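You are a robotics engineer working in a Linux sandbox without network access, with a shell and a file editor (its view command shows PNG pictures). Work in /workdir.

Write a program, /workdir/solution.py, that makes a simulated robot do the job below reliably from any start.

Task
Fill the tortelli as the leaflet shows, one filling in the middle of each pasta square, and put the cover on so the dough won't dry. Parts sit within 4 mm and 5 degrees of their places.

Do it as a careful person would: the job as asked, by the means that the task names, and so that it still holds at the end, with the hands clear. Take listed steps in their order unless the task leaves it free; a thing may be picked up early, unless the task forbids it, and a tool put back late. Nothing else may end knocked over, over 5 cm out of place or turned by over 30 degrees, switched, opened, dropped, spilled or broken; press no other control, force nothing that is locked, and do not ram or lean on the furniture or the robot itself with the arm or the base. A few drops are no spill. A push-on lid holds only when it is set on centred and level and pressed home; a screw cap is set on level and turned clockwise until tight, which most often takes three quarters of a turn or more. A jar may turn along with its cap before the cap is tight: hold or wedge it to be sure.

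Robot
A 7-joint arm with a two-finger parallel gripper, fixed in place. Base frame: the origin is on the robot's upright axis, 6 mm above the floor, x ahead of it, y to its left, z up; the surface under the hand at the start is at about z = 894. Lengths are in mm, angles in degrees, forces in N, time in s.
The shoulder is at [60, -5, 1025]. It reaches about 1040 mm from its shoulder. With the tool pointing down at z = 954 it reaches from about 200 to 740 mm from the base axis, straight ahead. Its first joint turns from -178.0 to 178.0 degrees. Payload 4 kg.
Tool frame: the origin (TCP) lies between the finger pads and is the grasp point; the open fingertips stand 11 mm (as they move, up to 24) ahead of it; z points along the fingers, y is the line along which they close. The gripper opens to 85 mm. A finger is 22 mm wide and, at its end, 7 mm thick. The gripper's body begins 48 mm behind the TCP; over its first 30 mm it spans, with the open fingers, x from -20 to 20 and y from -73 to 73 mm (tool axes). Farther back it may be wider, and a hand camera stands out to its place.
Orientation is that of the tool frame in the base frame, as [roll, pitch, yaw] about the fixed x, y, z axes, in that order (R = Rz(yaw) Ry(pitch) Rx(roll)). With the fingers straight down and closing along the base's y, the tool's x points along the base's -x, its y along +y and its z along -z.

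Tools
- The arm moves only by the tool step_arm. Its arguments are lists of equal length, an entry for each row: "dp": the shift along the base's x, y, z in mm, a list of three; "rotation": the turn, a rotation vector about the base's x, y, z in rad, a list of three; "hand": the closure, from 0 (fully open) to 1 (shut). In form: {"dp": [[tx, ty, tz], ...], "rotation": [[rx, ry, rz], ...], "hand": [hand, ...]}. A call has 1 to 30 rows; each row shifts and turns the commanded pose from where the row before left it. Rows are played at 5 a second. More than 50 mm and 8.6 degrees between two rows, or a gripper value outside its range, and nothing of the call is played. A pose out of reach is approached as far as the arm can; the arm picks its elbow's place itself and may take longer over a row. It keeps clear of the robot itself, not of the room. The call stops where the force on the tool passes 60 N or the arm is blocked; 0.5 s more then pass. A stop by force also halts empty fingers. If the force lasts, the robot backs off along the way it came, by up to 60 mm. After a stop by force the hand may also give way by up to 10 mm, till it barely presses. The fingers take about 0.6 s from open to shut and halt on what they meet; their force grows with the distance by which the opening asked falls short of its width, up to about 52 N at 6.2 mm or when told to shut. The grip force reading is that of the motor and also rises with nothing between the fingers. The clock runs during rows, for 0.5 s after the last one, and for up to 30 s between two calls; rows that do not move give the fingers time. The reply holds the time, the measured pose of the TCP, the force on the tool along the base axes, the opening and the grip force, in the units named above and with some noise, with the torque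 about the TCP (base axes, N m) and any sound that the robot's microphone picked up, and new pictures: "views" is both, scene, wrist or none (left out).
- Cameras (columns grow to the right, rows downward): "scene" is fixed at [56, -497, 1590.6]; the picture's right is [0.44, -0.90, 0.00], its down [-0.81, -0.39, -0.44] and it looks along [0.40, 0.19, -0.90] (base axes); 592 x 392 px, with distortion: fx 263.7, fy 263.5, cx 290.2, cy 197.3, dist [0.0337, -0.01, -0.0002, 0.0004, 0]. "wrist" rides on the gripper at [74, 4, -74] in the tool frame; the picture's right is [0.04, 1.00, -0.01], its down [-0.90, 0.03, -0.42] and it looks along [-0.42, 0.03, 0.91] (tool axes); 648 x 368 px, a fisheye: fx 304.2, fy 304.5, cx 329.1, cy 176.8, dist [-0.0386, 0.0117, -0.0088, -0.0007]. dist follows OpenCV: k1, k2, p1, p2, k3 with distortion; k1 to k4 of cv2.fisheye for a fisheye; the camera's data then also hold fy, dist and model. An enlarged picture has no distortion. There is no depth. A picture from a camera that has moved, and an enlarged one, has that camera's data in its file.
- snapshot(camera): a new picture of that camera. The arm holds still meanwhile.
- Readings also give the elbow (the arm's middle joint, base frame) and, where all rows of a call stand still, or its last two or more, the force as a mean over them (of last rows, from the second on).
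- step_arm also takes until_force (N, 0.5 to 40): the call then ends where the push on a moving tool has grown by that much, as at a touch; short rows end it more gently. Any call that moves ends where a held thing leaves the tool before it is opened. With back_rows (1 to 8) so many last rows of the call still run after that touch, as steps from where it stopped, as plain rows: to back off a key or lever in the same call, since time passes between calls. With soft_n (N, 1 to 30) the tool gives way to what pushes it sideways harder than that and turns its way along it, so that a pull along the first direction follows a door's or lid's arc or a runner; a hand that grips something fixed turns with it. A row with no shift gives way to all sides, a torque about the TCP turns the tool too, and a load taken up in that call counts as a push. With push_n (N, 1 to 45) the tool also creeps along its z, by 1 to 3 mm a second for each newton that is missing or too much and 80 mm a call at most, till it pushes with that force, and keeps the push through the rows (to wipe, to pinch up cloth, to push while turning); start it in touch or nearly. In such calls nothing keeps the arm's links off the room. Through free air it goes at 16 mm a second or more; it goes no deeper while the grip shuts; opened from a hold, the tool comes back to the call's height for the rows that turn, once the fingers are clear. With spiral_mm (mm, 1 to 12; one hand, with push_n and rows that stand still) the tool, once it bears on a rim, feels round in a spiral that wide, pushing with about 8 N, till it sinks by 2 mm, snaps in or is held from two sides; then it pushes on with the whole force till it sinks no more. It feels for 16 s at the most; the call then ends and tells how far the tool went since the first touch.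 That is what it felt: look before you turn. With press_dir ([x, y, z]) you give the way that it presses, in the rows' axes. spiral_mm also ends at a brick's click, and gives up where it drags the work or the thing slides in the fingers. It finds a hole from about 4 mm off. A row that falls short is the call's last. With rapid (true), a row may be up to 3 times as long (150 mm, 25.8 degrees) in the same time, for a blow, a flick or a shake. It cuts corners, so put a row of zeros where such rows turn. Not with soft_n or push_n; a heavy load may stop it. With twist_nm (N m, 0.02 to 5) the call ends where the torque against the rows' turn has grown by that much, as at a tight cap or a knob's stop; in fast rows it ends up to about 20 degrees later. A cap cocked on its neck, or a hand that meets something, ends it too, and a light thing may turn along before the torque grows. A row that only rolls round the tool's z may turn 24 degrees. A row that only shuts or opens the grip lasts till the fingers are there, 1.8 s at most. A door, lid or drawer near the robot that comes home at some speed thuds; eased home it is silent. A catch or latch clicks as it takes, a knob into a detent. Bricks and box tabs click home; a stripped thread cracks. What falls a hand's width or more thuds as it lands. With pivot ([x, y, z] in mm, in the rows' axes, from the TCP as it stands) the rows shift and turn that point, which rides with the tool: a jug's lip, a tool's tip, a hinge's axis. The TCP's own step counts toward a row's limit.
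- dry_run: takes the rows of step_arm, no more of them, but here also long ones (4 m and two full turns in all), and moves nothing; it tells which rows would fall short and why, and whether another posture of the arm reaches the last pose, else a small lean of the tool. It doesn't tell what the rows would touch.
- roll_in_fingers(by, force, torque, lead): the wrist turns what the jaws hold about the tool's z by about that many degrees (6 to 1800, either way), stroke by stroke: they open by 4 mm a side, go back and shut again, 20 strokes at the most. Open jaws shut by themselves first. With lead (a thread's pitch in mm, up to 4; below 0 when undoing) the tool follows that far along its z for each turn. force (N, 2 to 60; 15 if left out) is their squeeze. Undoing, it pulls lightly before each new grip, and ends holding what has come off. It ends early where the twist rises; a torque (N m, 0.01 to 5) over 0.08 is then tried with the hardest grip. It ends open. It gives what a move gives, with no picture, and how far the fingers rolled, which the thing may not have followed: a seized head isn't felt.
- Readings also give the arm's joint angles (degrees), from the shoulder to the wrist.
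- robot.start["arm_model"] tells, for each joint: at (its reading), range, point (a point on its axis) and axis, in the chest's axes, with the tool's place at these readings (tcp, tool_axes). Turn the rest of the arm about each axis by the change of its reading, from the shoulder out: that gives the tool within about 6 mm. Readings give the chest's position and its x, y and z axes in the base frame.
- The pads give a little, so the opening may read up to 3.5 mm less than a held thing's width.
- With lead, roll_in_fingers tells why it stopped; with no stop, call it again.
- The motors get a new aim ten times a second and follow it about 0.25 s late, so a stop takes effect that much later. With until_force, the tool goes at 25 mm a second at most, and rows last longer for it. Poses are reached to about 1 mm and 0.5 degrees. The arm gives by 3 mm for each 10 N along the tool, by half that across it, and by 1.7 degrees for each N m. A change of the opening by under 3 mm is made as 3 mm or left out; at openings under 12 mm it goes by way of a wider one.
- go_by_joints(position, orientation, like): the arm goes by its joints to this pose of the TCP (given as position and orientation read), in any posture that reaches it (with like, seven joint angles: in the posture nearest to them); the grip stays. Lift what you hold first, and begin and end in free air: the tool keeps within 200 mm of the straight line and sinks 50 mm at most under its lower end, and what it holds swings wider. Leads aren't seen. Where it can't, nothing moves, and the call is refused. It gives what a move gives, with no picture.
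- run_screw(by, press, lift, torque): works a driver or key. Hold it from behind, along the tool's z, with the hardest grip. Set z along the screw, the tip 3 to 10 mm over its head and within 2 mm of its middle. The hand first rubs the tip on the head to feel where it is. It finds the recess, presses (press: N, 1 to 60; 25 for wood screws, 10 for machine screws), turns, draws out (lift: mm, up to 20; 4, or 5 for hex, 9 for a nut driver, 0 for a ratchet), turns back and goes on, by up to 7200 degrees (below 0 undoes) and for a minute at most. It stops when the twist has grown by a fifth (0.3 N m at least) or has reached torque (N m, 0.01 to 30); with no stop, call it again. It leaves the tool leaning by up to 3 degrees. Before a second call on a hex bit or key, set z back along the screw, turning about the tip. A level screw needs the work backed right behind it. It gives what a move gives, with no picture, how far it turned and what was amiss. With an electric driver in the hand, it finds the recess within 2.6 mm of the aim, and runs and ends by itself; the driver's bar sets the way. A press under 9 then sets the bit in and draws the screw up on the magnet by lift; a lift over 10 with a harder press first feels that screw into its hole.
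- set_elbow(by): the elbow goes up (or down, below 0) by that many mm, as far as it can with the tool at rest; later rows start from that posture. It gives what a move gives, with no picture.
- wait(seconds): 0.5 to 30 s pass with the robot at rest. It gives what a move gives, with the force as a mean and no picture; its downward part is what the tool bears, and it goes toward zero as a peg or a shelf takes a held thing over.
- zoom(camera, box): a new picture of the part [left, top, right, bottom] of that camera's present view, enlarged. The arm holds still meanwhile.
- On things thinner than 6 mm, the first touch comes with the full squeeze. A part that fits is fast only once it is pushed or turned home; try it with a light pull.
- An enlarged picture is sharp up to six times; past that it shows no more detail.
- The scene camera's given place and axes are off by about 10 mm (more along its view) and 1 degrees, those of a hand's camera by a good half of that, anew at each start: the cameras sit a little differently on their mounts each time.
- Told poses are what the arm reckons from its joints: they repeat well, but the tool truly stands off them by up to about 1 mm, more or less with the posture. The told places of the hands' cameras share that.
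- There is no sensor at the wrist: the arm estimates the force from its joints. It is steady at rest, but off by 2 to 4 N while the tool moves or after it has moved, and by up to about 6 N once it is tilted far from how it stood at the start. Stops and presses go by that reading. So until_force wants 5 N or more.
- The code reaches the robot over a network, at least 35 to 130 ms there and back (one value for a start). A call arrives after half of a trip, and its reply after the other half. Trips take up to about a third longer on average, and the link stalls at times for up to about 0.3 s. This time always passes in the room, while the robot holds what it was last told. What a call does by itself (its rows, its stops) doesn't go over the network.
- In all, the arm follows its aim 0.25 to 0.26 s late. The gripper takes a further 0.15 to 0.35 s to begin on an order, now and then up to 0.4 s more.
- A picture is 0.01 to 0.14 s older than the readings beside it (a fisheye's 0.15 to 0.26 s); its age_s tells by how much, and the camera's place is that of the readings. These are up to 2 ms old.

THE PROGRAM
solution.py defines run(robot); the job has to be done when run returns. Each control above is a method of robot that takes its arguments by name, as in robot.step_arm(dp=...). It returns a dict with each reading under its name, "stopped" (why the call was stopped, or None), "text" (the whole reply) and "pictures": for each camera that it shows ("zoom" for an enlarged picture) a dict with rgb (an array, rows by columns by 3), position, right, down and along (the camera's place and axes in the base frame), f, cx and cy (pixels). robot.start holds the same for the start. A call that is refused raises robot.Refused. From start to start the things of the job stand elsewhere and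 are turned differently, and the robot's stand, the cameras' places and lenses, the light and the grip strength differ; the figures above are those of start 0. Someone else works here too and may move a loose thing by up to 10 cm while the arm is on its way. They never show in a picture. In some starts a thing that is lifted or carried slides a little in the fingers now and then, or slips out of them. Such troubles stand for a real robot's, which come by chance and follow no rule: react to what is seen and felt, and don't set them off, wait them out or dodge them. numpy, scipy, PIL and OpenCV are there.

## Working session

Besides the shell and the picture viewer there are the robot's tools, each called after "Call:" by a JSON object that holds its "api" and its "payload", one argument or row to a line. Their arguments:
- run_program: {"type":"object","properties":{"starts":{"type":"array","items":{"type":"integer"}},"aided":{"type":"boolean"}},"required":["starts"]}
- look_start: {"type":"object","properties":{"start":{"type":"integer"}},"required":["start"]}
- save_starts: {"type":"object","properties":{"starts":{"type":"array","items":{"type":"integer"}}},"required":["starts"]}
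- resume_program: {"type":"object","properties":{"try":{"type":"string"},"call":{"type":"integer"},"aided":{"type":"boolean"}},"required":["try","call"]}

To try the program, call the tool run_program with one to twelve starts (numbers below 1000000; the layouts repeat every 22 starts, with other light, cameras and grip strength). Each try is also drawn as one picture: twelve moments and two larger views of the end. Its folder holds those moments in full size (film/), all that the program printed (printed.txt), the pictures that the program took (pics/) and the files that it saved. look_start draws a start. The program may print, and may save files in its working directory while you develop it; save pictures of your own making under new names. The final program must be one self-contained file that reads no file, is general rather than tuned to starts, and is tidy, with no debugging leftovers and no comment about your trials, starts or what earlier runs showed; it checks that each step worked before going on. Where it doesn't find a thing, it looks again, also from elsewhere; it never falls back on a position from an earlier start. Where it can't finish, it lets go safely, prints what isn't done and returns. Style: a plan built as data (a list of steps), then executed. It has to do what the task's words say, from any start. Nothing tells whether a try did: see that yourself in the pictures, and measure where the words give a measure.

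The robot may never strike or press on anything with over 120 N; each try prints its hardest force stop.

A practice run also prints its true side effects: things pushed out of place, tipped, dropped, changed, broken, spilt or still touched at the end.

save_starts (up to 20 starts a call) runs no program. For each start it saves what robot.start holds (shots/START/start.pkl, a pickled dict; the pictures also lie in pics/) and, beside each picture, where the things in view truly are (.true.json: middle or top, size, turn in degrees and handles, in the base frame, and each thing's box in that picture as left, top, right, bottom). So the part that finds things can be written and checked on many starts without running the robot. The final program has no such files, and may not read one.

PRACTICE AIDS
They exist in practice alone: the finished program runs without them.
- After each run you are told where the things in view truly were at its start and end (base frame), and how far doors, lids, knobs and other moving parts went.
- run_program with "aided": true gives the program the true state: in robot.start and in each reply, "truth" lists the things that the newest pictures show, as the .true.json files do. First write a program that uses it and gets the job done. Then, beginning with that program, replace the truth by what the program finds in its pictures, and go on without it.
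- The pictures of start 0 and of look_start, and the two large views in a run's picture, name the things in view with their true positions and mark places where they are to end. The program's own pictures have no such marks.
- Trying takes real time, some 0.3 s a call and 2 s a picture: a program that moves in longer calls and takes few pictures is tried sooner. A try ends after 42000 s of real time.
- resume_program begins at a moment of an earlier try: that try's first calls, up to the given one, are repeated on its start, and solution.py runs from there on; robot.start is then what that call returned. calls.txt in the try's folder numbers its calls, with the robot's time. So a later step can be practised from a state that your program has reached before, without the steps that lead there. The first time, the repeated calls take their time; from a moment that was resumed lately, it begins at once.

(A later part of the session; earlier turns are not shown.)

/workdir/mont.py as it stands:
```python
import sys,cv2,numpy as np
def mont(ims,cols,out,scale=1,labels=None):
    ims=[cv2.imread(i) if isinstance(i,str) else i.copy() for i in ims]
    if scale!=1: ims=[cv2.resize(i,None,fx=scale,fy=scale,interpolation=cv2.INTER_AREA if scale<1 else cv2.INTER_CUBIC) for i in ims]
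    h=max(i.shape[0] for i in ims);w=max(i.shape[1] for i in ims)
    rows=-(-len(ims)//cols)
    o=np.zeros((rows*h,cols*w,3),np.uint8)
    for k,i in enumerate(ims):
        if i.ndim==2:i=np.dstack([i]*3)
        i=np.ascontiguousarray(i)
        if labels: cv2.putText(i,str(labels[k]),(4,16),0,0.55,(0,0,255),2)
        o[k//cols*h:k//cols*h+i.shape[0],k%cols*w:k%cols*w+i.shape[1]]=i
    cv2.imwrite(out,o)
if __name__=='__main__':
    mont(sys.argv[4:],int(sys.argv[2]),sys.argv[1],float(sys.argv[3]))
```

Call:
{"api": "run_program", "payload": {
  "starts": [22,23,24,25,26,27,28,29,30,31,32],
  "aided": true
}}

```text
start 22: the program crashed; ended at 10 s after 4 calls; force stops 0; side effects: none; picture: runs/007_start22/film.png
truly, at the start (base frame, mm): lined tortelli board middle [478.0, -361.0, 901.0], turned -125.0 degrees; frozen chickpea filling middle [750.0, -200.0, 910.0], turned 166.0 degrees; frozen chickpea filling middle [757.0, -91.0, 910.0], turned -119.0 degrees; frozen chickpea filling middle [631.0, -90.0, 910.0], turned -33.0 degrees; frozen chickpea filling middle [583.0, -43.0, 910.0], turned -136.0 degrees; frozen chickpea filling middle [791.0, -126.0, 910.0], turned -14.0 degrees; frozen spinach filling middle [645.0, -27.0, 910.0], turned 171.0 degrees; frozen spinach filling middle [668.0, -116.0, 910.0], turned 93.0 degrees; frozen spinach filling middle [698.0, -61.0, 910.0], turned -46.0 degrees; frozen spinach filling middle [610.0, 10.0, 910.0], turned 173.0 degrees; frozen spinach filling middle [694.0, -166.0, 910.0], turned -48.0 degrees; clear pasta cover middle [257.0, -647.0, 928.0], turned -31.0 degrees
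truly, at the end (base frame, mm): lined tortelli board middle [478.0, -361.0, 901.0], turned -125.0 degrees; frozen chickpea filling middle [750.0, -200.0, 910.0], turned 166.0 degrees; frozen chickpea filling middle [757.0, -91.0, 910.0], turned -119.0 degrees; frozen chickpea filling middle [631.0, -90.0, 910.0], turned -33.0 degrees; frozen chickpea filling middle [583.0, -43.0, 910.0], turned -136.0 degrees; frozen chickpea filling middle [791.0, -126.0, 910.0], turned -14.0 degrees; frozen spinach filling middle [645.0, -27.0, 910.0], turned 171.0 degrees; frozen spinach filling middle [668.0, -116.0, 910.0], turned 93.0 degrees; frozen spinach filling middle [698.0, -61.0, 910.0], turned -46.0 degrees; frozen spinach filling middle [610.0, 10.0, 910.0], turned 173.0 degrees; frozen spinach filling middle [694.0, -166.0, 910.0], turned -48.0 degrees; clear pasta cover middle [257.0, -647.0, 928.0], turned -31.0 degrees
Traceback (most recent call last):
  File "solution.py", line 5, in run
    with open('log.txt','w') as f, contextlib.redirect_stdout(f): go(robot)
                                                                  ~~^^^^^^^
  File "solution.py", line 18, in go
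    L=[t for t in r['truth'] if 'tortelli leaflet' in t['name']][0]; Lc=np.array(L['centre'])
      ~~~~~~~~~~~~~~~~~~~~~~~~~~~~~~~~~~~~~~~~~~~~~~~~~~~~~~~~~~^^^
IndexError: list index out of range

start 23: the program crashed; ended at 9 s after 4 calls; force stops 0; side effects: none; picture: runs/007_start23/film.png
truly, at the start (base frame, mm): lined tortelli board middle [582.0, -128.0, 906.0], turned 2.0 degrees; frozen chickpea filling middle [574.0, 233.0, 914.0], turned -134.0 degrees; frozen chickpea filling middle [548.0, 185.0, 914.0], turned 118.0 degrees; frozen chickpea filling middle [584.0, 157.0, 914.0], turned 110.0 degrees; frozen chickpea filling middle [639.0, 236.0, 914.0], turned 37.0 degrees; frozen chickpea filling middle [520.0, 151.0, 914.0], turned -57.0 degrees; frozen spinach filling middle [468.0, 149.0, 914.0], turned 72.0 degrees; frozen spinach filling middle [709.0, 220.0, 914.0], turned -49.0 degrees; frozen spinach filling middle [717.0, 152.0, 914.0], turned 83.0 degrees; frozen spinach filling middle [635.0, 168.0, 914.0], turned 77.0 degrees; frozen spinach filling middle [477.0, 221.0, 914.0], turned -142.0 degrees; clear pasta cover middle [696.0, -452.0, 932.0], turned 5.0 degrees; filling tray middle [589.0, 181.0, 905.0], turned -84.0 degrees; black top knob middle [535.0, 350.0, 913.0], turned -79.0 degrees; thumb nut middle [594.0, 424.0, 908.0], turned -112.0 degrees; wooden cross handle middle [670.0, 373.0, 907.0], turned -68.0 degrees
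truly, at the end (base frame, mm): lined tortelli board middle [582.0, -128.0, 906.0], turned 2.0 degrees; frozen chickpea filling middle [574.0, 233.0, 914.0], turned -134.0 degrees; frozen chickpea filling middle [548.0, 185.0, 914.0], turned 118.0 degrees; frozen chickpea filling middle [584.0, 157.0, 914.0], turned 110.0 degrees; frozen chickpea filling middle [639.0, 236.0, 914.0], turned 37.0 degrees; frozen chickpea filling middle [520.0, 151.0, 914.0], turned -57.0 degrees; frozen spinach filling middle [468.0, 149.0, 914.0], turned 72.0 degrees; frozen spinach filling middle [709.0, 220.0, 914.0], turned -49.0 degrees; frozen spinach filling middle [717.0, 152.0, 914.0], turned 83.0 degrees; frozen spinach filling middle [635.0, 168.0, 914.0], turned 77.0 degrees; frozen spinach filling middle [477.0, 221.0, 914.0], turned -142.0 degrees; clear pasta cover middle [696.0, -452.0, 932.0], turned 5.0 degrees
Traceback (most recent call last):
  File "solution.py", line 5, in run
    with open('log.txt','w') as f, contextlib.redirect_stdout(f): go(robot)
                                                                  ~~^^^^^^^
  File "solution.py", line 18, in go
    L=[t for t in r['truth'] if 'tortelli leaflet' in t['name']][0]; Lc=np.array(L['centre'])
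      ~~~~~~~~~~~~~~~~~~~~~~~~~~~~~~~~~~~~~~~~~~~~~~~~~~~~~~~~~~^^^
IndexError: list index out of range

start 24: the program crashed; ended at 8 s after 4 calls; force stops 0; side effects: none; picture: runs/007_start24/film.png
truly, at the start (base frame, mm): lined tortelli board middle [555.0, -464.0, 913.0], turned -102.0 degrees; frozen spinach filling middle [455.0, -214.0, 921.0], turned -20.0 degrees; frozen spinach filling middle [512.0, -193.0, 921.0], turned -95.0 degrees; frozen spinach filling middle [566.0, -72.0, 921.0], turned -158.0 degrees; frozen spinach filling middle [608.0, -119.0, 921.0], turned -55.0 degrees; frozen spinach filling middle [654.0, -100.0, 921.0], turned 170.0 degrees; frozen chickpea filling middle [436.0, -144.0, 921.0], turned -117.0 degrees; frozen chickpea filling middle [495.0, -134.0, 921.0], turned -66.0 degrees; frozen chickpea filling middle [536.0, -99.0, 921.0], turned -165.0 degrees; frozen chickpea filling middle [536.0, -151.0, 921.0], turned 33.0 degrees; frozen chickpea filling middle [602.0, -52.0, 921.0], turned -16.0 degrees; clear pasta cover middle [621.0, -803.0, 937.0], turned 174.0 degrees; filling tray middle [541.0, -131.0, 912.0], turned -60.0 degrees; black top knob middle [523.0, 9.0, 919.0], turned -129.0 degrees; thumb nut middle [439.0, 129.0, 914.0], turned -59.0 degrees; wooden cross handle middle [571.0, 101.0, 914.0], turned -73.0 degrees
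truly, at the end (base frame, mm): lined tortelli board middle [555.0, -464.0, 913.0], turned -102.0 degrees; frozen spinach filling middle [455.0, -214.0, 921.0], turned -20.0 degrees; frozen spinach filling middle [512.0, -193.0, 921.0], turned -95.0 degrees; frozen spinach filling middle [566.0, -72.0, 921.0], turned -158.0 degrees; frozen spinach filling middle [608.0, -119.0, 921.0], turned -55.0 degrees; frozen spinach filling middle [654.0, -100.0, 921.0], turned 170.0 degrees; frozen chickpea filling middle [436.0, -144.0, 921.0], turned -117.0 degrees; frozen chickpea filling middle [495.0, -134.0, 921.0], turned -66.0 degrees; frozen chickpea filling middle [536.0, -99.0, 921.0], turned -165.0 degrees; frozen chickpea filling middle [536.0, -151.0, 921.0], turned 33.0 degrees; frozen chickpea filling middle [602.0, -52.0, 921.0], turned -16.0 degrees; clear pasta cover middle [621.0, -803.0, 937.0], turned 174.0 degrees
Traceback (most recent call last):
  File "solution.py", line 5, in run
    with open('log.txt','w') as f, contextlib.redirect_stdout(f): go(robot)
                                                                  ~~^^^^^^^
  File "solution.py", line 18, in go
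    L=[t for t in r['truth'] if 'tortelli leaflet' in t['name']][0]; Lc=np.array(L['centre'])
      ~~~~~~~~~~~~~~~~~~~~~~~~~~~~~~~~~~~~~~~~~~~~~~~~~~~~~~~~~~^^^
IndexError: list index out of range

start 25: the program crashed; ended at 7 s after 4 calls; force stops 0; side effects: none; picture: runs/007_start25/film.png
truly, at the start (base frame, mm): lined tortelli board middle [569.0, -423.0, 898.0], turned -69.0 degrees; frozen spinach filling middle [489.0, -84.0, 907.0], turned -19.0 degrees; frozen spinach filling middle [497.0, -27.0, 907.0], turned 134.0 degrees; frozen spinach filling middle [554.0, -45.0, 907.0], turned 175.0 degrees; frozen spinach filling middle [729.0, -113.0, 907.0], turned 23.0 degrees; frozen spinach filling middle [699.0, -185.0, 907.0], turned 40.0 degrees; frozen chickpea filling middle [547.0, -102.0, 907.0], turned -119.0 degrees; frozen chickpea filling middle [586.0, -128.0, 907.0], turned 135.0 degrees; frozen chickpea filling middle [623.0, -80.0, 907.0], turned -50.0 degrees; frozen chickpea filling middle [642.0, -148.0, 907.0], turned 152.0 degrees; frozen chickpea filling middle [680.0, -111.0, 907.0], turned -91.0 degrees; clear pasta cover middle [693.0, -746.0, 924.0], turned -6.0 degrees; black top knob middle [463.0, 87.0, 905.0], turned -111.0 degrees; filling tray middle [606.0, -103.0, 898.0], turned -108.0 degrees; thumb nut middle [573.0, 97.0, 900.0], turned -52.0 degrees; thumb nut middle [546.0, 155.0, 900.0], turned -95.0 degrees
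truly, at the end (base frame, mm): lined tortelli board middle [569.0, -423.0, 898.0], turned -69.0 degrees; frozen spinach filling middle [489.0, -84.0, 907.0], turned -19.0 degrees; frozen spinach filling middle [497.0, -27.0, 907.0], turned 134.0 degrees; frozen spinach filling middle [554.0, -45.0, 907.0], turned 175.0 degrees; frozen spinach filling middle [729.0, -113.0, 907.0], turned 23.0 degrees; frozen spinach filling middle [699.0, -185.0, 907.0], turned 40.0 degrees; frozen chickpea filling middle [547.0, -102.0, 907.0], turned -119.0 degrees; frozen chickpea filling middle [586.0, -128.0, 907.0], turned 135.0 degrees; frozen chickpea filling middle [623.0, -80.0, 907.0], turned -50.0 degrees; frozen chickpea filling middle [642.0, -148.0, 907.0], turned 152.0 degrees; frozen chickpea filling middle [680.0, -111.0, 907.0], turned -91.0 degrees; clear pasta cover middle [693.0, -746.0, 924.0], turned -6.0 degrees
Traceback (most recent call last):
  File "solution.py", line 5, in run
    with open('log.txt','w') as f, contextlib.redirect_stdout(f): go(robot)
                                                                  ~~^^^^^^^
  File "solution.py", line 18, in go
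    L=[t for t in r['truth'] if 'tortelli leaflet' in t['name']][0]; Lc=np.array(L['centre'])
      ~~~~~~~~~~~~~~~~~~~~~~~~~~~~~~~~~~~~~~~~~~~~~~~~~~~~~~~~~~^^^
IndexError: list index out of range

start 26: the program crashed; ended at 10 s after 4 calls; force stops 0; side effects: none; picture: runs/007_start26/film.png
truly, at the start (base frame, mm): lined tortelli board middle [507.0, -418.0, 912.0], turned -22.0 degrees; frozen chickpea filling middle [630.0, -45.0, 920.0], turned 143.0 degrees; frozen chickpea filling middle [565.0, -153.0, 920.0], turned -72.0 degrees; frozen chickpea filling middle [729.0, -126.0, 920.0], turned 48.0 degrees; frozen chickpea filling middle [679.0, -50.0, 920.0], turned 85.0 degrees; frozen chickpea filling middle [627.0, -115.0, 920.0], turned 66.0 degrees; frozen spinach filling middle [529.0, -122.0, 920.0], turned -147.0 degrees; frozen spinach filling middle [563.0, -89.0, 920.0], turned 68.0 degrees; frozen spinach filling middle [677.0, -128.0, 920.0], turned -129.0 degrees; frozen spinach filling middle [743.0, -78.0, 920.0], turned -143.0 degrees; frozen spinach filling middle [508.0, -82.0, 920.0], turned 7.0 degrees; clear pasta cover middle [553.0, -686.0, 939.0], turned 2.0 degrees; black top knob middle [553.0, 15.0, 917.0], turned -149.0 degrees; filling tray middle [631.0, -101.0, 910.0], turned -87.0 degrees; thumb nut middle [579.0, 158.0, 912.0], turned -145.0 degrees; wooden cross handle middle [638.0, 93.0, 913.0], turned -135.0 degrees
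truly, at the end (base frame, mm): lined tortelli board middle [507.0, -418.0, 912.0], turned -22.0 degrees; frozen chickpea filling middle [630.0, -45.0, 920.0], turned 143.0 degrees; frozen chickpea filling middle [729.0, -126.0, 920.0], turned 48.0 degrees; frozen chickpea filling middle [679.0, -50.0, 920.0], turned 85.0 degrees; frozen chickpea filling middle [627.0, -115.0, 920.0], turned 66.0 degrees; frozen spinach filling middle [677.0, -128.0, 920.0], turned -129.0 degrees; frozen spinach filling middle [743.0, -78.0, 920.0], turned -143.0 degrees; clear pasta cover middle [553.0, -686.0, 939.0], turned 2.0 degrees
Traceback (most recent call last):
  File "solution.py", line 5, in run
    with open('log.txt','w') as f, contextlib.redirect_stdout(f): go(robot)
                                                                  ~~^^^^^^^
  File "solution.py", line 18, in go
    L=[t for t in r['truth'] if 'tortelli leaflet' in t['name']][0]; Lc=np.array(L['centre'])
      ~~~~~~~~~~~~~~~~~~~~~~~~~~~~~~~~~~~~~~~~~~~~~~~~~~~~~~~~~~^^^
IndexError: list index out of range

start 27: the program crashed; ended at 7 s after 4 calls; force stops 0; side effects: none; picture: runs/007_start27/film.png
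truly, at the start (base frame, mm): lined tortelli board middle [516.0, -335.0, 904.0], turned -82.0 degrees; frozen spinach filling middle [649.0, 49.0, 913.0], turned 131.0 degrees; frozen spinach filling middle [513.0, -65.0, 913.0], turned -10.0 degrees; frozen spinach filling middle [574.0, -36.0, 913.0], turned -11.0 degrees; frozen spinach filling middle [603.0, 33.0, 913.0], turned -139.0 degrees; frozen spinach filling middle [658.0, 4.0, 913.0], turned 74.0 degrees; frozen chickpea filling middle [423.0, -9.0, 913.0], turned 65.0 degrees; frozen chickpea filling middle [514.0, 2.0, 913.0], turned -27.0 degrees; frozen chickpea filling middle [560.0, 30.0, 913.0], turned 151.0 degrees; frozen chickpea filling middle [617.0, -19.0, 913.0], turned -15.0 degrees; frozen chickpea filling middle [460.0, -84.0, 913.0], turned -147.0 degrees; clear pasta cover middle [691.0, -664.0, 931.0], turned 24.0 degrees
truly, at the end (base frame, mm): lined tortelli board middle [516.0, -335.0, 904.0], turned -82.0 degrees; frozen spinach filling middle [649.0, 49.0, 913.0], turned 131.0 degrees; frozen spinach filling middle [513.0, -65.0, 913.0], turned -10.0 degrees; frozen spinach filling middle [574.0, -36.0, 913.0], turned -11.0 degrees; frozen spinach filling middle [603.0, 33.0, 913.0], turned -139.0 degrees; frozen spinach filling middle [658.0, 4.0, 913.0], turned 74.0 degrees; frozen chickpea filling middle [423.0, -9.0, 913.0], turned 65.0 degrees; frozen chickpea filling middle [514.0, 2.0, 913.0], turned -27.0 degrees; frozen chickpea filling middle [560.0, 30.0, 913.0], turned 151.0 degrees; frozen chickpea filling middle [617.0, -19.0, 913.0], turned -15.0 degrees; frozen chickpea filling middle [460.0, -84.0, 913.0], turned -147.0 degrees; clear pasta cover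 middle [691.0, -664.0, 931.0], turned 24.0 degrees
Traceback (most recent call last):
  File "solution.py", line 5, in run
    with open('log.txt','w') as f, contextlib.redirect_stdout(f): go(robot)
                                                                  ~~^^^^^^^
  File "solution.py", line 18, in go
    L=[t for t in r['truth'] if 'tortelli leaflet' in t['name']][0]; Lc=np.array(L['centre'])
      ~~~~~~~~~~~~~~~~~~~~~~~~~~~~~~~~~~~~~~~~~~~~~~~~~~~~~~~~~~^^^
IndexError: list index out of range

start 28: the program crashed; ended at 8 s after 4 calls; force stops 0; side effects: none; picture: runs/007_start28/film.png
truly, at the start (base frame, mm): lined tortelli board middle [553.0, -384.0, 906.0], turned 15.0 degrees; frozen chickpea filling middle [475.0, -21.0, 914.0], turned -16.0 degrees; frozen chickpea filling middle [548.0, 1.0, 914.0], turned 49.0 degrees; frozen chickpea filling middle [623.0, -74.0, 914.0], turned -18.0 degrees; frozen chickpea filling middle [639.0, -32.0, 914.0], turned -6.0 degrees; frozen chickpea filling middle [697.0, -32.0, 914.0], turned 89.0 degrees; frozen spinach filling middle [578.0, -79.0, 914.0], turned -179.0 degrees; frozen spinach filling middle [468.0, 41.0, 914.0], turned 66.0 degrees; frozen spinach filling middle [600.0, -1.0, 914.0], turned -11.0 degrees; frozen spinach filling middle [519.0, -59.0, 914.0], turned -161.0 degrees; frozen spinach filling middle [659.0, -104.0, 914.0], turned -35.0 degrees; clear pasta cover middle [661.0, -645.0, 933.0], turned -9.0 degrees; filling tray middle [579.0, -30.0, 904.0], turned -103.0 degrees
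truly, at the end (base frame, mm): lined tortelli board middle [553.0, -384.0, 906.0], turned 15.0 degrees; frozen chickpea filling middle [475.0, -21.0, 914.0], turned -16.0 degrees; frozen chickpea filling middle [548.0, 1.0, 914.0], turned 49.0 degrees; frozen chickpea filling middle [623.0, -74.0, 914.0], turned -18.0 degrees; frozen chickpea filling middle [639.0, -32.0, 914.0], turned -6.0 degrees; frozen chickpea filling middle [697.0, -32.0, 914.0], turned 89.0 degrees; frozen spinach filling middle [578.0, -79.0, 914.0], turned -179.0 degrees; frozen spinach filling middle [468.0, 41.0, 914.0], turned 66.0 degrees; frozen spinach filling middle [600.0, -1.0, 914.0], turned -11.0 degrees; frozen spinach filling middle [519.0, -59.0, 914.0], turned -161.0 degrees; frozen spinach filling middle [659.0, -104.0, 914.0], turned -35.0 degrees; clear pasta cover middle [661.0, -645.0, 933.0], turned -9.0 degrees
Traceback (most recent call last):
  File "solution.py", line 5, in run
    with open('log.txt','w') as f, contextlib.redirect_stdout(f): go(robot)
                                                                  ~~^^^^^^^
  File "solution.py", line 18, in go
    L=[t for t in r['truth'] if 'tortelli leaflet' in t['name']][0]; Lc=np.array(L['centre'])
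      ~~~~~~~~~~~~~~~~~~~~~~~~~~~~~~~~~~~~~~~~~~~~~~~~~~~~~~~~~~^^^
IndexError: list index out of range

start 29: the program crashed; ended at 8 s after 4 calls; force stops 0; side effects: none; picture: runs/007_start29/film.png
truly, at the start (base frame, mm): lined tortelli board middle [475.0, -385.0, 904.0], turned 152.0 degrees; frozen chickpea filling middle [450.0, -21.0, 912.0], turned -133.0 degrees; frozen chickpea filling middle [548.0, -135.0, 912.0], turned -109.0 degrees; frozen chickpea filling middle [653.0, -171.0, 912.0], turned 37.0 degrees; frozen chickpea filling middle [617.0, -99.0, 912.0], turned 131.0 degrees; frozen chickpea filling middle [437.0, -90.0, 912.0], turned 8.0 degrees; frozen spinach filling middle [570.0, -69.0, 912.0], turned -123.0 degrees; frozen spinach filling middle [485.0, -123.0, 912.0], turned -46.0 degrees; frozen spinach filling middle [526.0, -50.0, 912.0], turned -81.0 degrees; frozen spinach filling middle [606.0, -150.0, 912.0], turned 176.0 degrees; frozen spinach filling middle [667.0, -103.0, 912.0], turned 79.0 degrees; clear pasta cover middle [719.0, -753.0, 931.0], turned -7.0 degrees; filling tray middle [555.0, -93.0, 902.0], turned -103.0 degrees
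truly, at the end (base frame, mm): lined tortelli board middle [475.0, -385.0, 904.0], turned 152.0 degrees; frozen chickpea filling middle [450.0, -21.0, 912.0], turned -133.0 degrees; frozen chickpea filling middle [548.0, -135.0, 912.0], turned -109.0 degrees; frozen chickpea filling middle [653.0, -171.0, 912.0], turned 37.0 degrees; frozen chickpea filling middle [617.0, -99.0, 912.0], turned 131.0 degrees; frozen chickpea filling middle [437.0, -90.0, 912.0], turned 8.0 degrees; frozen spinach filling middle [570.0, -69.0, 912.0], turned -123.0 degrees; frozen spinach filling middle [485.0, -123.0, 912.0], turned -46.0 degrees; frozen spinach filling middle [526.0, -50.0, 912.0], turned -81.0 degrees; frozen spinach filling middle [606.0, -150.0, 912.0], turned 176.0 degrees; frozen spinach filling middle [667.0, -103.0, 912.0], turned 79.0 degrees; clear pasta cover middle [719.0, -753.0, 931.0], turned -7.0 degrees
Traceback (most recent call last):
  File "solution.py", line 5, in run
    with open('log.txt','w') as f, contextlib.redirect_stdout(f): go(robot)
                                                                  ~~^^^^^^^
  File "solution.py", line 18, in go
    L=[t for t in r['truth'] if 'tortelli leaflet' in t['name']][0]; Lc=np.array(L['centre'])
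      ~~~~~~~~~~~~~~~~~~~~~~~~~~~~~~~~~~~~~~~~~~~~~~~~~~~~~~~~~~^^^
IndexError: list index out of range

start 30: the program crashed; ended at 7 s after 4 calls; force stops 0; side effects: none; picture: runs/007_start30/film.png
truly, at the start (base frame, mm): lined tortelli board middle [429.0, -349.0, 901.0], turned 38.0 degrees; frozen chickpea filling middle [707.0, -49.0, 909.0], turned 74.0 degrees; frozen chickpea filling middle [523.0, 19.0, 909.0], turned 26.0 degrees; frozen chickpea filling middle [640.0, -6.0, 909.0], turned 14.0 degrees; frozen chickpea filling middle [551.0, -75.0, 909.0], turned 36.0 degrees; frozen chickpea filling middle [765.0, 6.0, 909.0], turned -128.0 degrees; frozen spinach filling middle [714.0, 16.0, 909.0], turned -154.0 degrees; frozen spinach filling middle [602.0, -72.0, 909.0], turned 41.0 degrees; frozen spinach filling middle [652.0, -79.0, 909.0], turned 119.0 degrees; frozen spinach filling middle [576.0, -4.0, 909.0], turned -6.0 degrees; frozen spinach filling middle [752.0, -46.0, 909.0], turned -98.0 degrees; clear pasta cover middle [707.0, -711.0, 926.0], turned -6.0 degrees; filling tray middle [648.0, -30.0, 901.0], turned -92.0 degrees; black top knob middle [516.0, 93.0, 907.0], turned -126.0 degrees
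truly, at the end (base frame, mm): lined tortelli board middle [429.0, -349.0, 901.0], turned 38.0 degrees; frozen chickpea filling middle [707.0, -49.0, 909.0], turned 74.0 degrees; frozen chickpea filling middle [523.0, 19.0, 909.0], turned 26.0 degrees; frozen chickpea filling middle [640.0, -6.0, 909.0], turned 14.0 degrees; frozen chickpea filling middle [551.0, -75.0, 909.0], turned 36.0 degrees; frozen chickpea filling middle [765.0, 6.0, 909.0], turned -128.0 degrees; frozen spinach filling middle [714.0, 16.0, 909.0], turned -154.0 degrees; frozen spinach filling middle [602.0, -72.0, 909.0], turned 41.0 degrees; frozen spinach filling middle [652.0, -79.0, 909.0], turned 119.0 degrees; frozen spinach filling middle [576.0, -4.0, 909.0], turned -6.0 degrees; frozen spinach filling middle [752.0, -46.0, 909.0], turned -98.0 degrees; clear pasta cover middle [707.0, -711.0, 926.0], turned -6.0 degrees
Traceback (most recent call last):
  File "solution.py", line 5, in run
    with open('log.txt','w') as f, contextlib.redirect_stdout(f): go(robot)
                                                                  ~~^^^^^^^
  File "solution.py", line 18, in go
    L=[t for t in r['truth'] if 'tortelli leaflet' in t['name']][0]; Lc=np.array(L['centre'])
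      ~~~~~~~~~~~~~~~~~~~~~~~~~~~~~~~~~~~~~~~~~~~~~~~~~~~~~~~~~~^^^
IndexError: list index out of range

start 31: the program crashed; ended at 8 s after 4 calls; force stops 0; side effects: none; picture: runs/007_start31/film.png
truly, at the start (base frame, mm): lined tortelli board middle [538.0, -250.0, 916.0], turned 171.0 degrees; frozen spinach filling middle [636.0, -63.0, 924.0], turned 39.0 degrees; frozen spinach filling middle [503.0, -8.0, 924.0], turned 13.0 degrees; frozen spinach filling middle [558.0, -53.0, 924.0], turned 75.0 degrees; frozen spinach filling middle [688.0, 19.0, 924.0], turned -178.0 degrees; frozen spinach filling middle [483.0, 66.0, 924.0], turned -12.0 degrees; frozen chickpea filling middle [678.0, -27.0, 924.0], turned 35.0 degrees; frozen chickpea filling middle [449.0, -27.0, 924.0], turned 102.0 degrees; frozen chickpea filling middle [579.0, 47.0, 924.0], turned -33.0 degrees; frozen chickpea filling middle [645.0, 9.0, 924.0], turned -43.0 degrees; frozen chickpea filling middle [539.0, 33.0, 924.0], turned -74.0 degrees; clear pasta cover middle [689.0, -579.0, 940.0], turned 26.0 degrees; filling tray middle [575.0, -8.0, 916.0], turned -99.0 degrees; thumb nut middle [464.0, 212.0, 918.0], turned -87.0 degrees; black top knob middle [549.0, 176.0, 922.0], turned -123.0 degrees
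truly, at the end (base frame, mm): lined tortelli board middle [538.0, -250.0, 916.0], turned 171.0 degrees; frozen spinach filling middle [636.0, -63.0, 924.0], turned 39.0 degrees; frozen spinach filling middle [503.0, -8.0, 924.0], turned 13.0 degrees; frozen spinach filling middle [558.0, -53.0, 924.0], turned 75.0 degrees; frozen spinach filling middle [688.0, 19.0, 924.0], turned -178.0 degrees; frozen spinach filling middle [483.0, 66.0, 924.0], turned -12.0 degrees; frozen chickpea filling middle [678.0, -27.0, 924.0], turned 35.0 degrees; frozen chickpea filling middle [449.0, -27.0, 924.0], turned 102.0 degrees; frozen chickpea filling middle [579.0, 47.0, 924.0], turned -33.0 degrees; frozen chickpea filling middle [645.0, 9.0, 924.0], turned -43.0 degrees; frozen chickpea filling middle [539.0, 33.0, 924.0], turned -74.0 degrees; clear pasta cover middle [689.0, -579.0, 940.0], turned 26.0 degrees
Traceback (most recent call last):
  File "solution.py", line 5, in run
    with open('log.txt','w') as f, contextlib.redirect_stdout(f): go(robot)
                                                                  ~~^^^^^^^
  File "solution.py", line 18, in go
    L=[t for t in r['truth'] if 'tortelli leaflet' in t['name']][0]; Lc=np.array(L['centre'])
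      ~~~~~~~~~~~~~~~~~~~~~~~~~~~~~~~~~~~~~~~~~~~~~~~~~~~~~~~~~~^^^
IndexError: list index out of range

start 32: the program crashed; ended at 8 s after 4 calls; force stops 0; side effects: none; picture: runs/007_start32/film.png
truly, at the start (base frame, mm): lined tortelli board middle [591.0, -396.0, 912.0], turned -92.0 degrees; frozen chickpea filling middle [438.0, -6.0, 920.0], turned 20.0 degrees; frozen chickpea filling middle [634.0, -90.0, 920.0], turned -137.0 degrees; frozen chickpea filling middle [535.0, -16.0, 920.0], turned 102.0 degrees; frozen chickpea filling middle [538.0, -90.0, 920.0], turned -27.0 degrees; frozen chickpea filling middle [642.0, -10.0, 920.0], turned -115.0 degrees; frozen spinach filling middle [593.0, -1.0, 920.0], turned -134.0 degrees; frozen spinach filling middle [498.0, -73.0, 920.0], turned 31.0 degrees; frozen spinach filling middle [427.0, -77.0, 920.0], turned -26.0 degrees; frozen spinach filling middle [572.0, -68.0, 920.0], turned -175.0 degrees; frozen spinach filling middle [488.0, -17.0, 920.0], turned 54.0 degrees; clear pasta cover middle [566.0, -738.0, 936.0], turned 20.0 degrees
truly, at the end (base frame, mm): lined tortelli board middle [591.0, -396.0, 912.0], turned -92.0 degrees; frozen chickpea filling middle [438.0, -6.0, 920.0], turned 20.0 degrees; frozen chickpea filling middle [634.0, -90.0, 920.0], turned -137.0 degrees; frozen chickpea filling middle [535.0, -16.0, 920.0], turned 102.0 degrees; frozen chickpea filling middle [538.0, -90.0, 920.0], turned -27.0 degrees; frozen chickpea filling middle [642.0, -10.0, 920.0], turned -115.0 degrees; frozen spinach filling middle [593.0, -1.0, 920.0], turned -134.0 degrees; frozen spinach filling middle [498.0, -73.0, 920.0], turned 31.0 degrees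; frozen spinach filling middle [427.0, -77.0, 920.0], turned -26.0 degrees; frozen spinach filling middle [572.0, -68.0, 920.0], turned -175.0 degrees; frozen spinach filling middle [488.0, -17.0, 920.0], turned 54.0 degrees; clear pasta cover middle [566.0, -738.0, 936.0], turned 20.0 degrees
Traceback (most recent call last):
  File "solution.py", line 5, in run
    with open('log.txt','w') as f, contextlib.redirect_stdout(f): go(robot)
                                                                  ~~^^^^^^^
  File "solution.py", line 18, in go
    L=[t for t in r['truth'] if 'tortelli leaflet' in t['name']][0]; Lc=np.array(L['centre'])
      ~~~~~~~~~~~~~~~~~~~~~~~~~~~~~~~~~~~~~~~~~~~~~~~~~~~~~~~~~~^^^
IndexError: list index out of range
```

```bash
cd /workdir && python3 - <<'E'
import pickle,sys,cv2
from mont import mont
S=range(22,33)
mont([pickle.load(open(f'runs/007_start{s}/data.pkl','rb'))['shots'][0]['pic']['rgb'][:290,:,::-1] for s in S],3,'view/a.png',1,list(S))
E
tail -qn1 runs/007_start*/log.txt | cut -c30-130
```

```text
41 65 err [ 0.6  0.3 -0.6] -0.1 -0.2 None [-29. -16.   8. 103.  10.  28.  -9.] [-44.1, 51.2, 1429.1] 
14 65 err [ 0.4 -0.1  0.4] -0.3 -0.3 None [-19. -16.  -3. 102.  -4.  28.   3.] [-49.1, 32.0, 1429.9] 
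43 65 err [-0.   0.   0.6] 0.2 -0.3 None [-18. -17.  17. 103.  21.  30. -18.] [-59.0, 32.1, 1427.1] [
40 65 err [-0.2  0.6  1. ] 0.1 -0.3 None [-21. -17.  12. 103.  16.  30. -13.] [-53.1, 37.9, 1428.1] [
43 65 err [ 0.5 -0.3 -0.4] 0.4 -0.3 None [ 50.  33. 144. 104. -71.  63.  59.] [221.9, 167.9, 1375.0] 
36 65 err [ 0.7  0.3 -0.1] -0.0 -0.1 None [-22. -16.   9. 103.  12.  29. -11.] [-50.0, 39.1, 1429.0] 
38 65 err [ 0.4 -0.5 -0.1] 0.2 -0.5 None [-28. -16.   7. 102.   7.  29.  -6.] [-42.9, 49.0, 1430.0] [
43 65 err [-0.6 -0.6  0.8] 0.0 -0.1 None [-33. -16.   7. 103.   9.  28.  -7.] [-40.0, 57.9, 1429.0] [
43 65 err [ 0.1 -0.1  0.8] -0.0 0.0 None [-24. -17.  12. 103.  16.  29. -14.] [-51.0, 44.0, 1428.0] [
28 65 err [ 0.4 -0.5 -0.6] -0.1 -0.1 None [ -8. -17.  13. 103.  17.  29. -14.] [-59.0, 11.9, 1428.0] 
37 65 err [ 0.1  1.8 -0.6] -0.1 -0.2 None [-52. -16. -10. 102. -14.  29.  12.] [-15.8, 88.9, 1428.9] 
```

View /workdir/view/a.png

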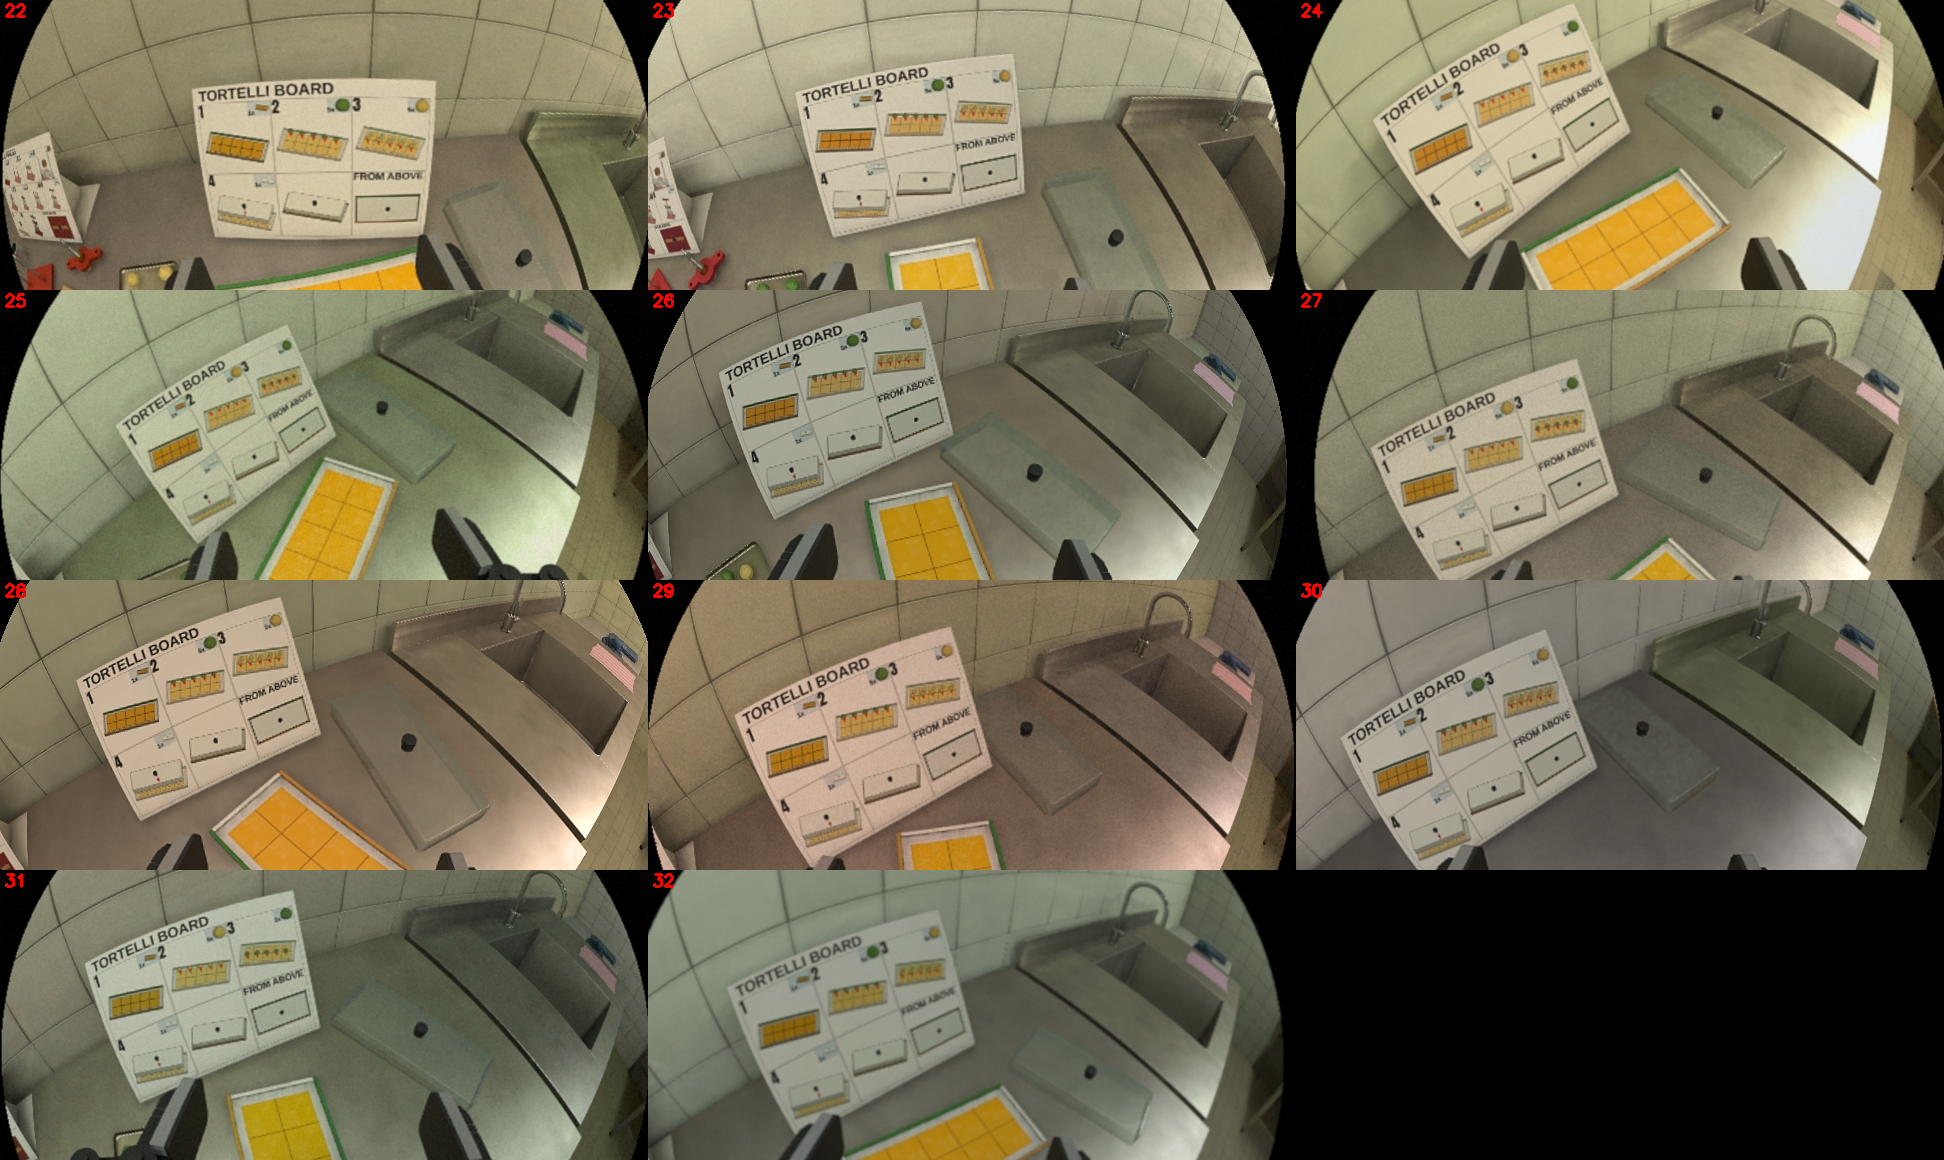

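```bash
mkdir -p /workdir/src && cd /workdir && cat > src/a_geometry.py <<'E'
"""Fill the tortelli board as its leaflet shows and put the cover on.

Lengths are in mm and angles in degrees, in the robot's base frame. The hand is
always held with its jaws closing level and its camera on the outer side, so a
pose is a place, a heading and a lean from the vertical.
"""
import itertools
from dataclasses import dataclass, replace

import cv2
import numpy as np
from scipy.ndimage import gaussian_filter1d
from scipy.optimize import least_squares
from scipy.spatial.transform import Rotation

UP = np.array([0.0, 0.0, 1.0])


class GiveUp(Exception):
    """A step can't be done."""


# ------------------------------------------------------------------ geometry

def unit(angle):
    """The level unit vector with this bearing."""
    return np.array([np.cos(np.radians(angle)), np.sin(np.radians(angle)), 0.0])


def bearing(vector):
    return float(np.degrees(np.arctan2(vector[1], vector[0])))


def wrap(angle, period=360.0):
    return (angle + period / 2) % period - period / 2


def flat_distance(a, b):
    return float(np.hypot(a[0] - b[0], a[1] - b[1]))


def at_height(point, z):
    return np.array([point[0], point[1], z], float)


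def level_axes(yaw):
    return np.column_stack([unit(yaw), unit(yaw + 90), UP])


def normalised(vectors):
    return vectors / np.linalg.norm(vectors, axis=-1, keepdims=True)


def meet_level(origin, rays, z):
    """Where rays from origin meet the level plane at z."""
    return origin + rays * ((z - origin[..., 2:]) / rays[..., 2:])


def plane_grid(centre, across, along, half_width, half_height, pitch):
    """Points of a regular grid on a plane, as rows by columns by 3."""
    u = np.arange(-half_width, half_width + pitch / 2, pitch)
    v = np.arange(-half_height, half_height + pitch / 2, pitch)
    return centre + u[None, :, None] * across + v[:, None, None] * along


@dataclass
class Pose:
    """A pose of the hand: its fingers lean from straight down towards heading."""
    at: np.ndarray
    heading: float
    lean: float

    @property
    def axes(self):
        ch, sh = np.cos(np.radians(self.heading)), np.sin(np.radians(self.heading))
        cl, sl = np.cos(np.radians(self.lean)), np.sin(np.radians(self.lean))
        return np.array([[cl * ch, sh, sl * ch], [cl * sh, -ch, sl * sh], [sl, 0.0, -cl]])

    def shifted(self, by):
        return replace(self, at=self.at + by)

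    def to_base(self, points):
        return self.at + np.asarray(points, float) @ self.axes.T

    def to_tool(self, points):
        return (np.asarray(points, float) - self.at) @ self.axes

    @classmethod
    def putting(cls, tool_point, place, heading, lean):
        """The pose that brings a point of the tool frame to a place."""
        pose = cls(np.asarray(place, float), heading, lean)
        return pose.shifted(-pose.axes @ tool_point)


FULL_GAP = 85.0
FINGER_HALF_WIDTH = 11.0


def fingertip_reach(gap):
    """How far the fingertips stand ahead of the TCP; they swing on 57 mm links."""
    def along(opening):
        return np.sqrt(57.0 ** 2 - (opening / 2 - 5) ** 2)
    return 11 + along(gap) - along(FULL_GAP)


E
cat > src/b_camera.py <<'E'
# ------------------------------------------------------------------- cameras

class Picture:
    """A picture together with the place, axes and lens of its camera."""

    def __init__(self, data):
        self.rgb = np.asarray(data["rgb"], np.float32)
        self.origin = np.array(data["position"], float)
        self.axes = np.column_stack([data["right"], data["down"], data["along"]])
        self.focal = np.array([data["f"], data.get("fy", data["f"])], float)
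        self.middle = np.array([data["cx"], data["cy"]], float)
        self.model = data.get("model")
        self.dist = np.array(data.get("dist", np.zeros(5)), float)
        self.usable = np.ones(self.rgb.shape[:2], np.uint8)
        if self.model == "fisheye":
            rows, columns = np.indices(self.usable.shape)
            radius = np.hypot(columns - self.middle[0], rows - self.middle[1])
            self.usable[radius > 0.92 * self.focal[0]] = 0

    def pixels(self, points):
        local = (np.asarray(points, float) - self.origin) @ self.axes
        x, y, z = local[..., 0], local[..., 1], np.maximum(local[..., 2], 1.0)
        k = self.dist
        if self.model == "fisheye":
            r = np.hypot(x, y) + 1e-9
            t = np.arctan2(r, z)
            gain = t * np.polyval([k[3], k[2], k[1], k[0], 1], t * t) / r
            u, v = x * gain, y * gain
        else:
            x, y = np.clip(x / z, -2, 2), np.clip(y / z, -2, 2)
            r2 = np.minimum(x * x + y * y, 2.5)
            gain = np.polyval([k[4], k[1], k[0], 1], r2)
            u = x * gain + 2 * k[2] * x * y + k[3] * (r2 + 2 * x * x)
            v = y * gain + 2 * k[3] * x * y + k[2] * (r2 + 2 * y * y)
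        return np.stack([u, v], -1) * self.focal + self.middle

    def rays(self, pixels):
        """Unit directions in the base frame through an n by 2 array of pixels."""
        flat = ((np.asarray(pixels, float) - self.middle) / self.focal).reshape(-1, 1, 2)
        lens = cv2.fisheye if self.model == "fisheye" else cv2
        flat = lens.undistortPoints(flat, np.eye(3), self.dist).reshape(-1, 2)
        return normalised(np.column_stack([flat, np.ones(len(flat))]) @ self.axes.T)

    def sample(self, points, image=None):
        """The image's values at a rows by columns array of points, and which are in sight."""
        where = self.pixels(points).astype(np.float32)
        values = cv2.remap(self.rgb if image is None else image, where, None,
                           cv2.INTER_LINEAR, borderMode=cv2.BORDER_REPLICATE)
        return values, cv2.remap(self.usable, where, None, cv2.INTER_NEAREST) > 0

    def mm_per_pixel(self, point):
        return np.linalg.norm(point - self.origin) / self.focal[0]

    def hide(self, corners):
        """Leave out what a convex body with these corners hides."""
        outline = cv2.convexHull(np.round(self.pixels(corners)).astype(np.int32))
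        cv2.fillConvexPoly(self.usable, outline, 0)


def tints(rgb):
    """Log brightness, redness against green, and yellowness against blue."""
    r, g, b = np.moveaxis(np.log(rgb + 8.0), -1, 0)
    return np.stack([(r + g) / 2, r - g, (r + g) / 2 - b], -1).astype(np.float32)


def balanced_tints(picture, blur=0.8):
    """The picture's tints, taken relative to its mostly grey surroundings."""
    values = tints(cv2.GaussianBlur(picture.rgb, (0, 0), blur))
    seen = values[::4, ::4][picture.usable[::4, ::4] > 0]
    seen = seen[(seen[:, 0] > np.log(50)) & (seen[:, 0] < np.log(245))]
    if len(seen) < 50:
        return values
    grey = seen[seen[:, 2] < np.percentile(seen[:, 2], 10) + 0.25]
    return values - np.median(grey, axis=0)


def blobs(mask, least_area):
    """The connected parts of a mask, each as an array of (column, row)."""
    count, labels, stats, _ = cv2.connectedComponentsWithStats(mask.astype(np.uint8))
    return [np.argwhere(labels == n)[:, ::-1] for n in range(1, count)
            if stats[n, cv2.CC_STAT_AREA] >= least_area]


def smooth_mask(mask, operation, size):
    kernel = cv2.getStructuringElement(cv2.MORPH_ELLIPSE, (size, size))
    return cv2.morphologyEx(mask.astype(np.uint8), operation, kernel) > 0


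def peaks(response, offsets):
    """For each row of response: the offset of its peak, between samples, and its height."""
    rows = np.arange(len(response))
    index = response[:, 1:-1].argmax(1) + 1
    before, top, after = (response[rows, index + n] for n in (-1, 0, 1))
    shift = 0.5 * (before - after) / np.minimum(before - 2 * top + after, -1e-9)
    is_peak = (top >= before) & (top >= after)
    return offsets[index] + np.clip(shift, -1, 1) * (offsets[1] - offsets[0]), top * is_peak


E
cat > build.sh <<'E'
#!/bin/bash
cd /workdir && cat src/[a-z]_*.py > dev/sol.py
E
chmod +x build.sh; ./build.sh; python3 - <<'E'
import sys; sys.path[:0]=['/workdir/dev','/workdir']
from sol import *
import pickle
from mont import mont
d=pickle.load(open('runs/007_start22/data.pkl','rb')); P=Picture(d['shots'][0]['pic'])
A=level_axes(-138); c=np.array([657,-528,894])
print(((meet_level(P.origin,P.rays([[192,81],[436,81]]),1143)-c)@A).round(),((meet_level(P.origin,P.rays([[216,238],[423,238]]),894)-c)@A).round())
d=pickle.load(open('runs/005_start2/data.pkl','rb')); P=Picture(d['shots'][2]['pic'])
A=level_axes(-88); c=np.array([832,-433,906])
print(((meet_level(P.origin,P.rays([[464,161]]),1178)-c)@A).round(),((meet_level(P.origin,P.rays([[152,594],[507,451]]),906)-c)@A).round())
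d=pickle.load(open('runs/006_start0/data.pkl','rb')); S={x['tag']:x for x in d['shots']}
ims=[]
def grid(im,step):
    im=np.ascontiguousarray(im[...,::-1].clip(0,255).astype(np.uint8)); h,w=im.shape[:2]
    for k in range(-30,31):
        for j in range(-30,31): cv2.circle(im,(w//2+k*step,h//2+j*step),1 if k or j else 3,(0,0,255),-1)
    return im
P=Picture(S['knobz']['pic']); K=np.array([257,-647,963.]); v=K-P.origin; print(np.degrees(np.arctan2(np.hypot(*v[:2]),-v[2])))
ims.append(grid(P.sample(plane_grid(K-10*UP,unit(bearing(v)-90),-UP,25,30,.125))[0]*1.8,40))
P=Picture(S['sidez']['pic']); K=np.array([583,-43,898.]); v=K-P.origin; print(np.degrees(np.arctan2(np.hypot(*v[:2]),-v[2])))
ims.append(grid(P.sample(plane_grid(K+10*UP,unit(bearing(v)-90),-UP,25,30,.125))[0],40))
P=Picture(S['after']['pic']); B=np.array([478,-361,901.3])
ims.append(grid(P.sample(plane_grid(B+unit(-125)*130+unit(-35)*50,unit(-125),unit(-215),80,60,.25))[0],40))
cv2.imwrite('view/a.png',np.hstack(ims))
for s in range(0,40,3): print(pickle.load(open(f'shots/{s}/start.pkl','rb'))['joint angles'],end=' ')
E
```

```text
[[-213.   75.  249.]
 [ 188.   53.  249.]] [[-203.  -88.    0.]
 [ 190.  -87.    0.]]
[[190.  34. 272.]] [[-212.  -90.    0.]
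 [ 216.  -91.    0.]]
46.26451429392658
46.30584184922495
[1.1, 0.7, 12.5, 78.9, -0.2, 100.3, -168.5] [115.6, -25.9, 71.8, 90.7, 24.8, 97.0, 137.6] [25.3, 8.6, 48.1, 69.9, -6.5, 104.2, -159.1] [2.2, 0.9, 17.2, 77.1, -0.3, 102.0, -164.9] [114.3, -28.7, 68.2, 81.1, 28.0, 108.1, 140.5] [-70.9, 5.1, 0.1, 86.2, 0.0, 88.6, -109.0] [-33.6, 14.1, 12.1, 67.6, -3.0, 98.7, -135.2] [-32.1, 11.7, 12.8, 69.6, -2.6, 99.0, -135.9] [-10.9, 13.5, 30.4, 78.6, -6.8, 89.7, -139.4] [-36.5, 4.3, 25.1, 74.6, -1.8, 101.5, -118.9] [-17.2, 13.0, 21.2, 75.4, -4.7, 92.5, -142.3] [102.6, -30.4, 68.4, 90.4, 28.7, 100.4, 148.4] [-43.2, 25.8, -73.2, 79.5, 24.7, 92.3, 152.9] [113.0, -23.6, 72.3, 84.4, 23.0, 102.1, 142.9] 
```

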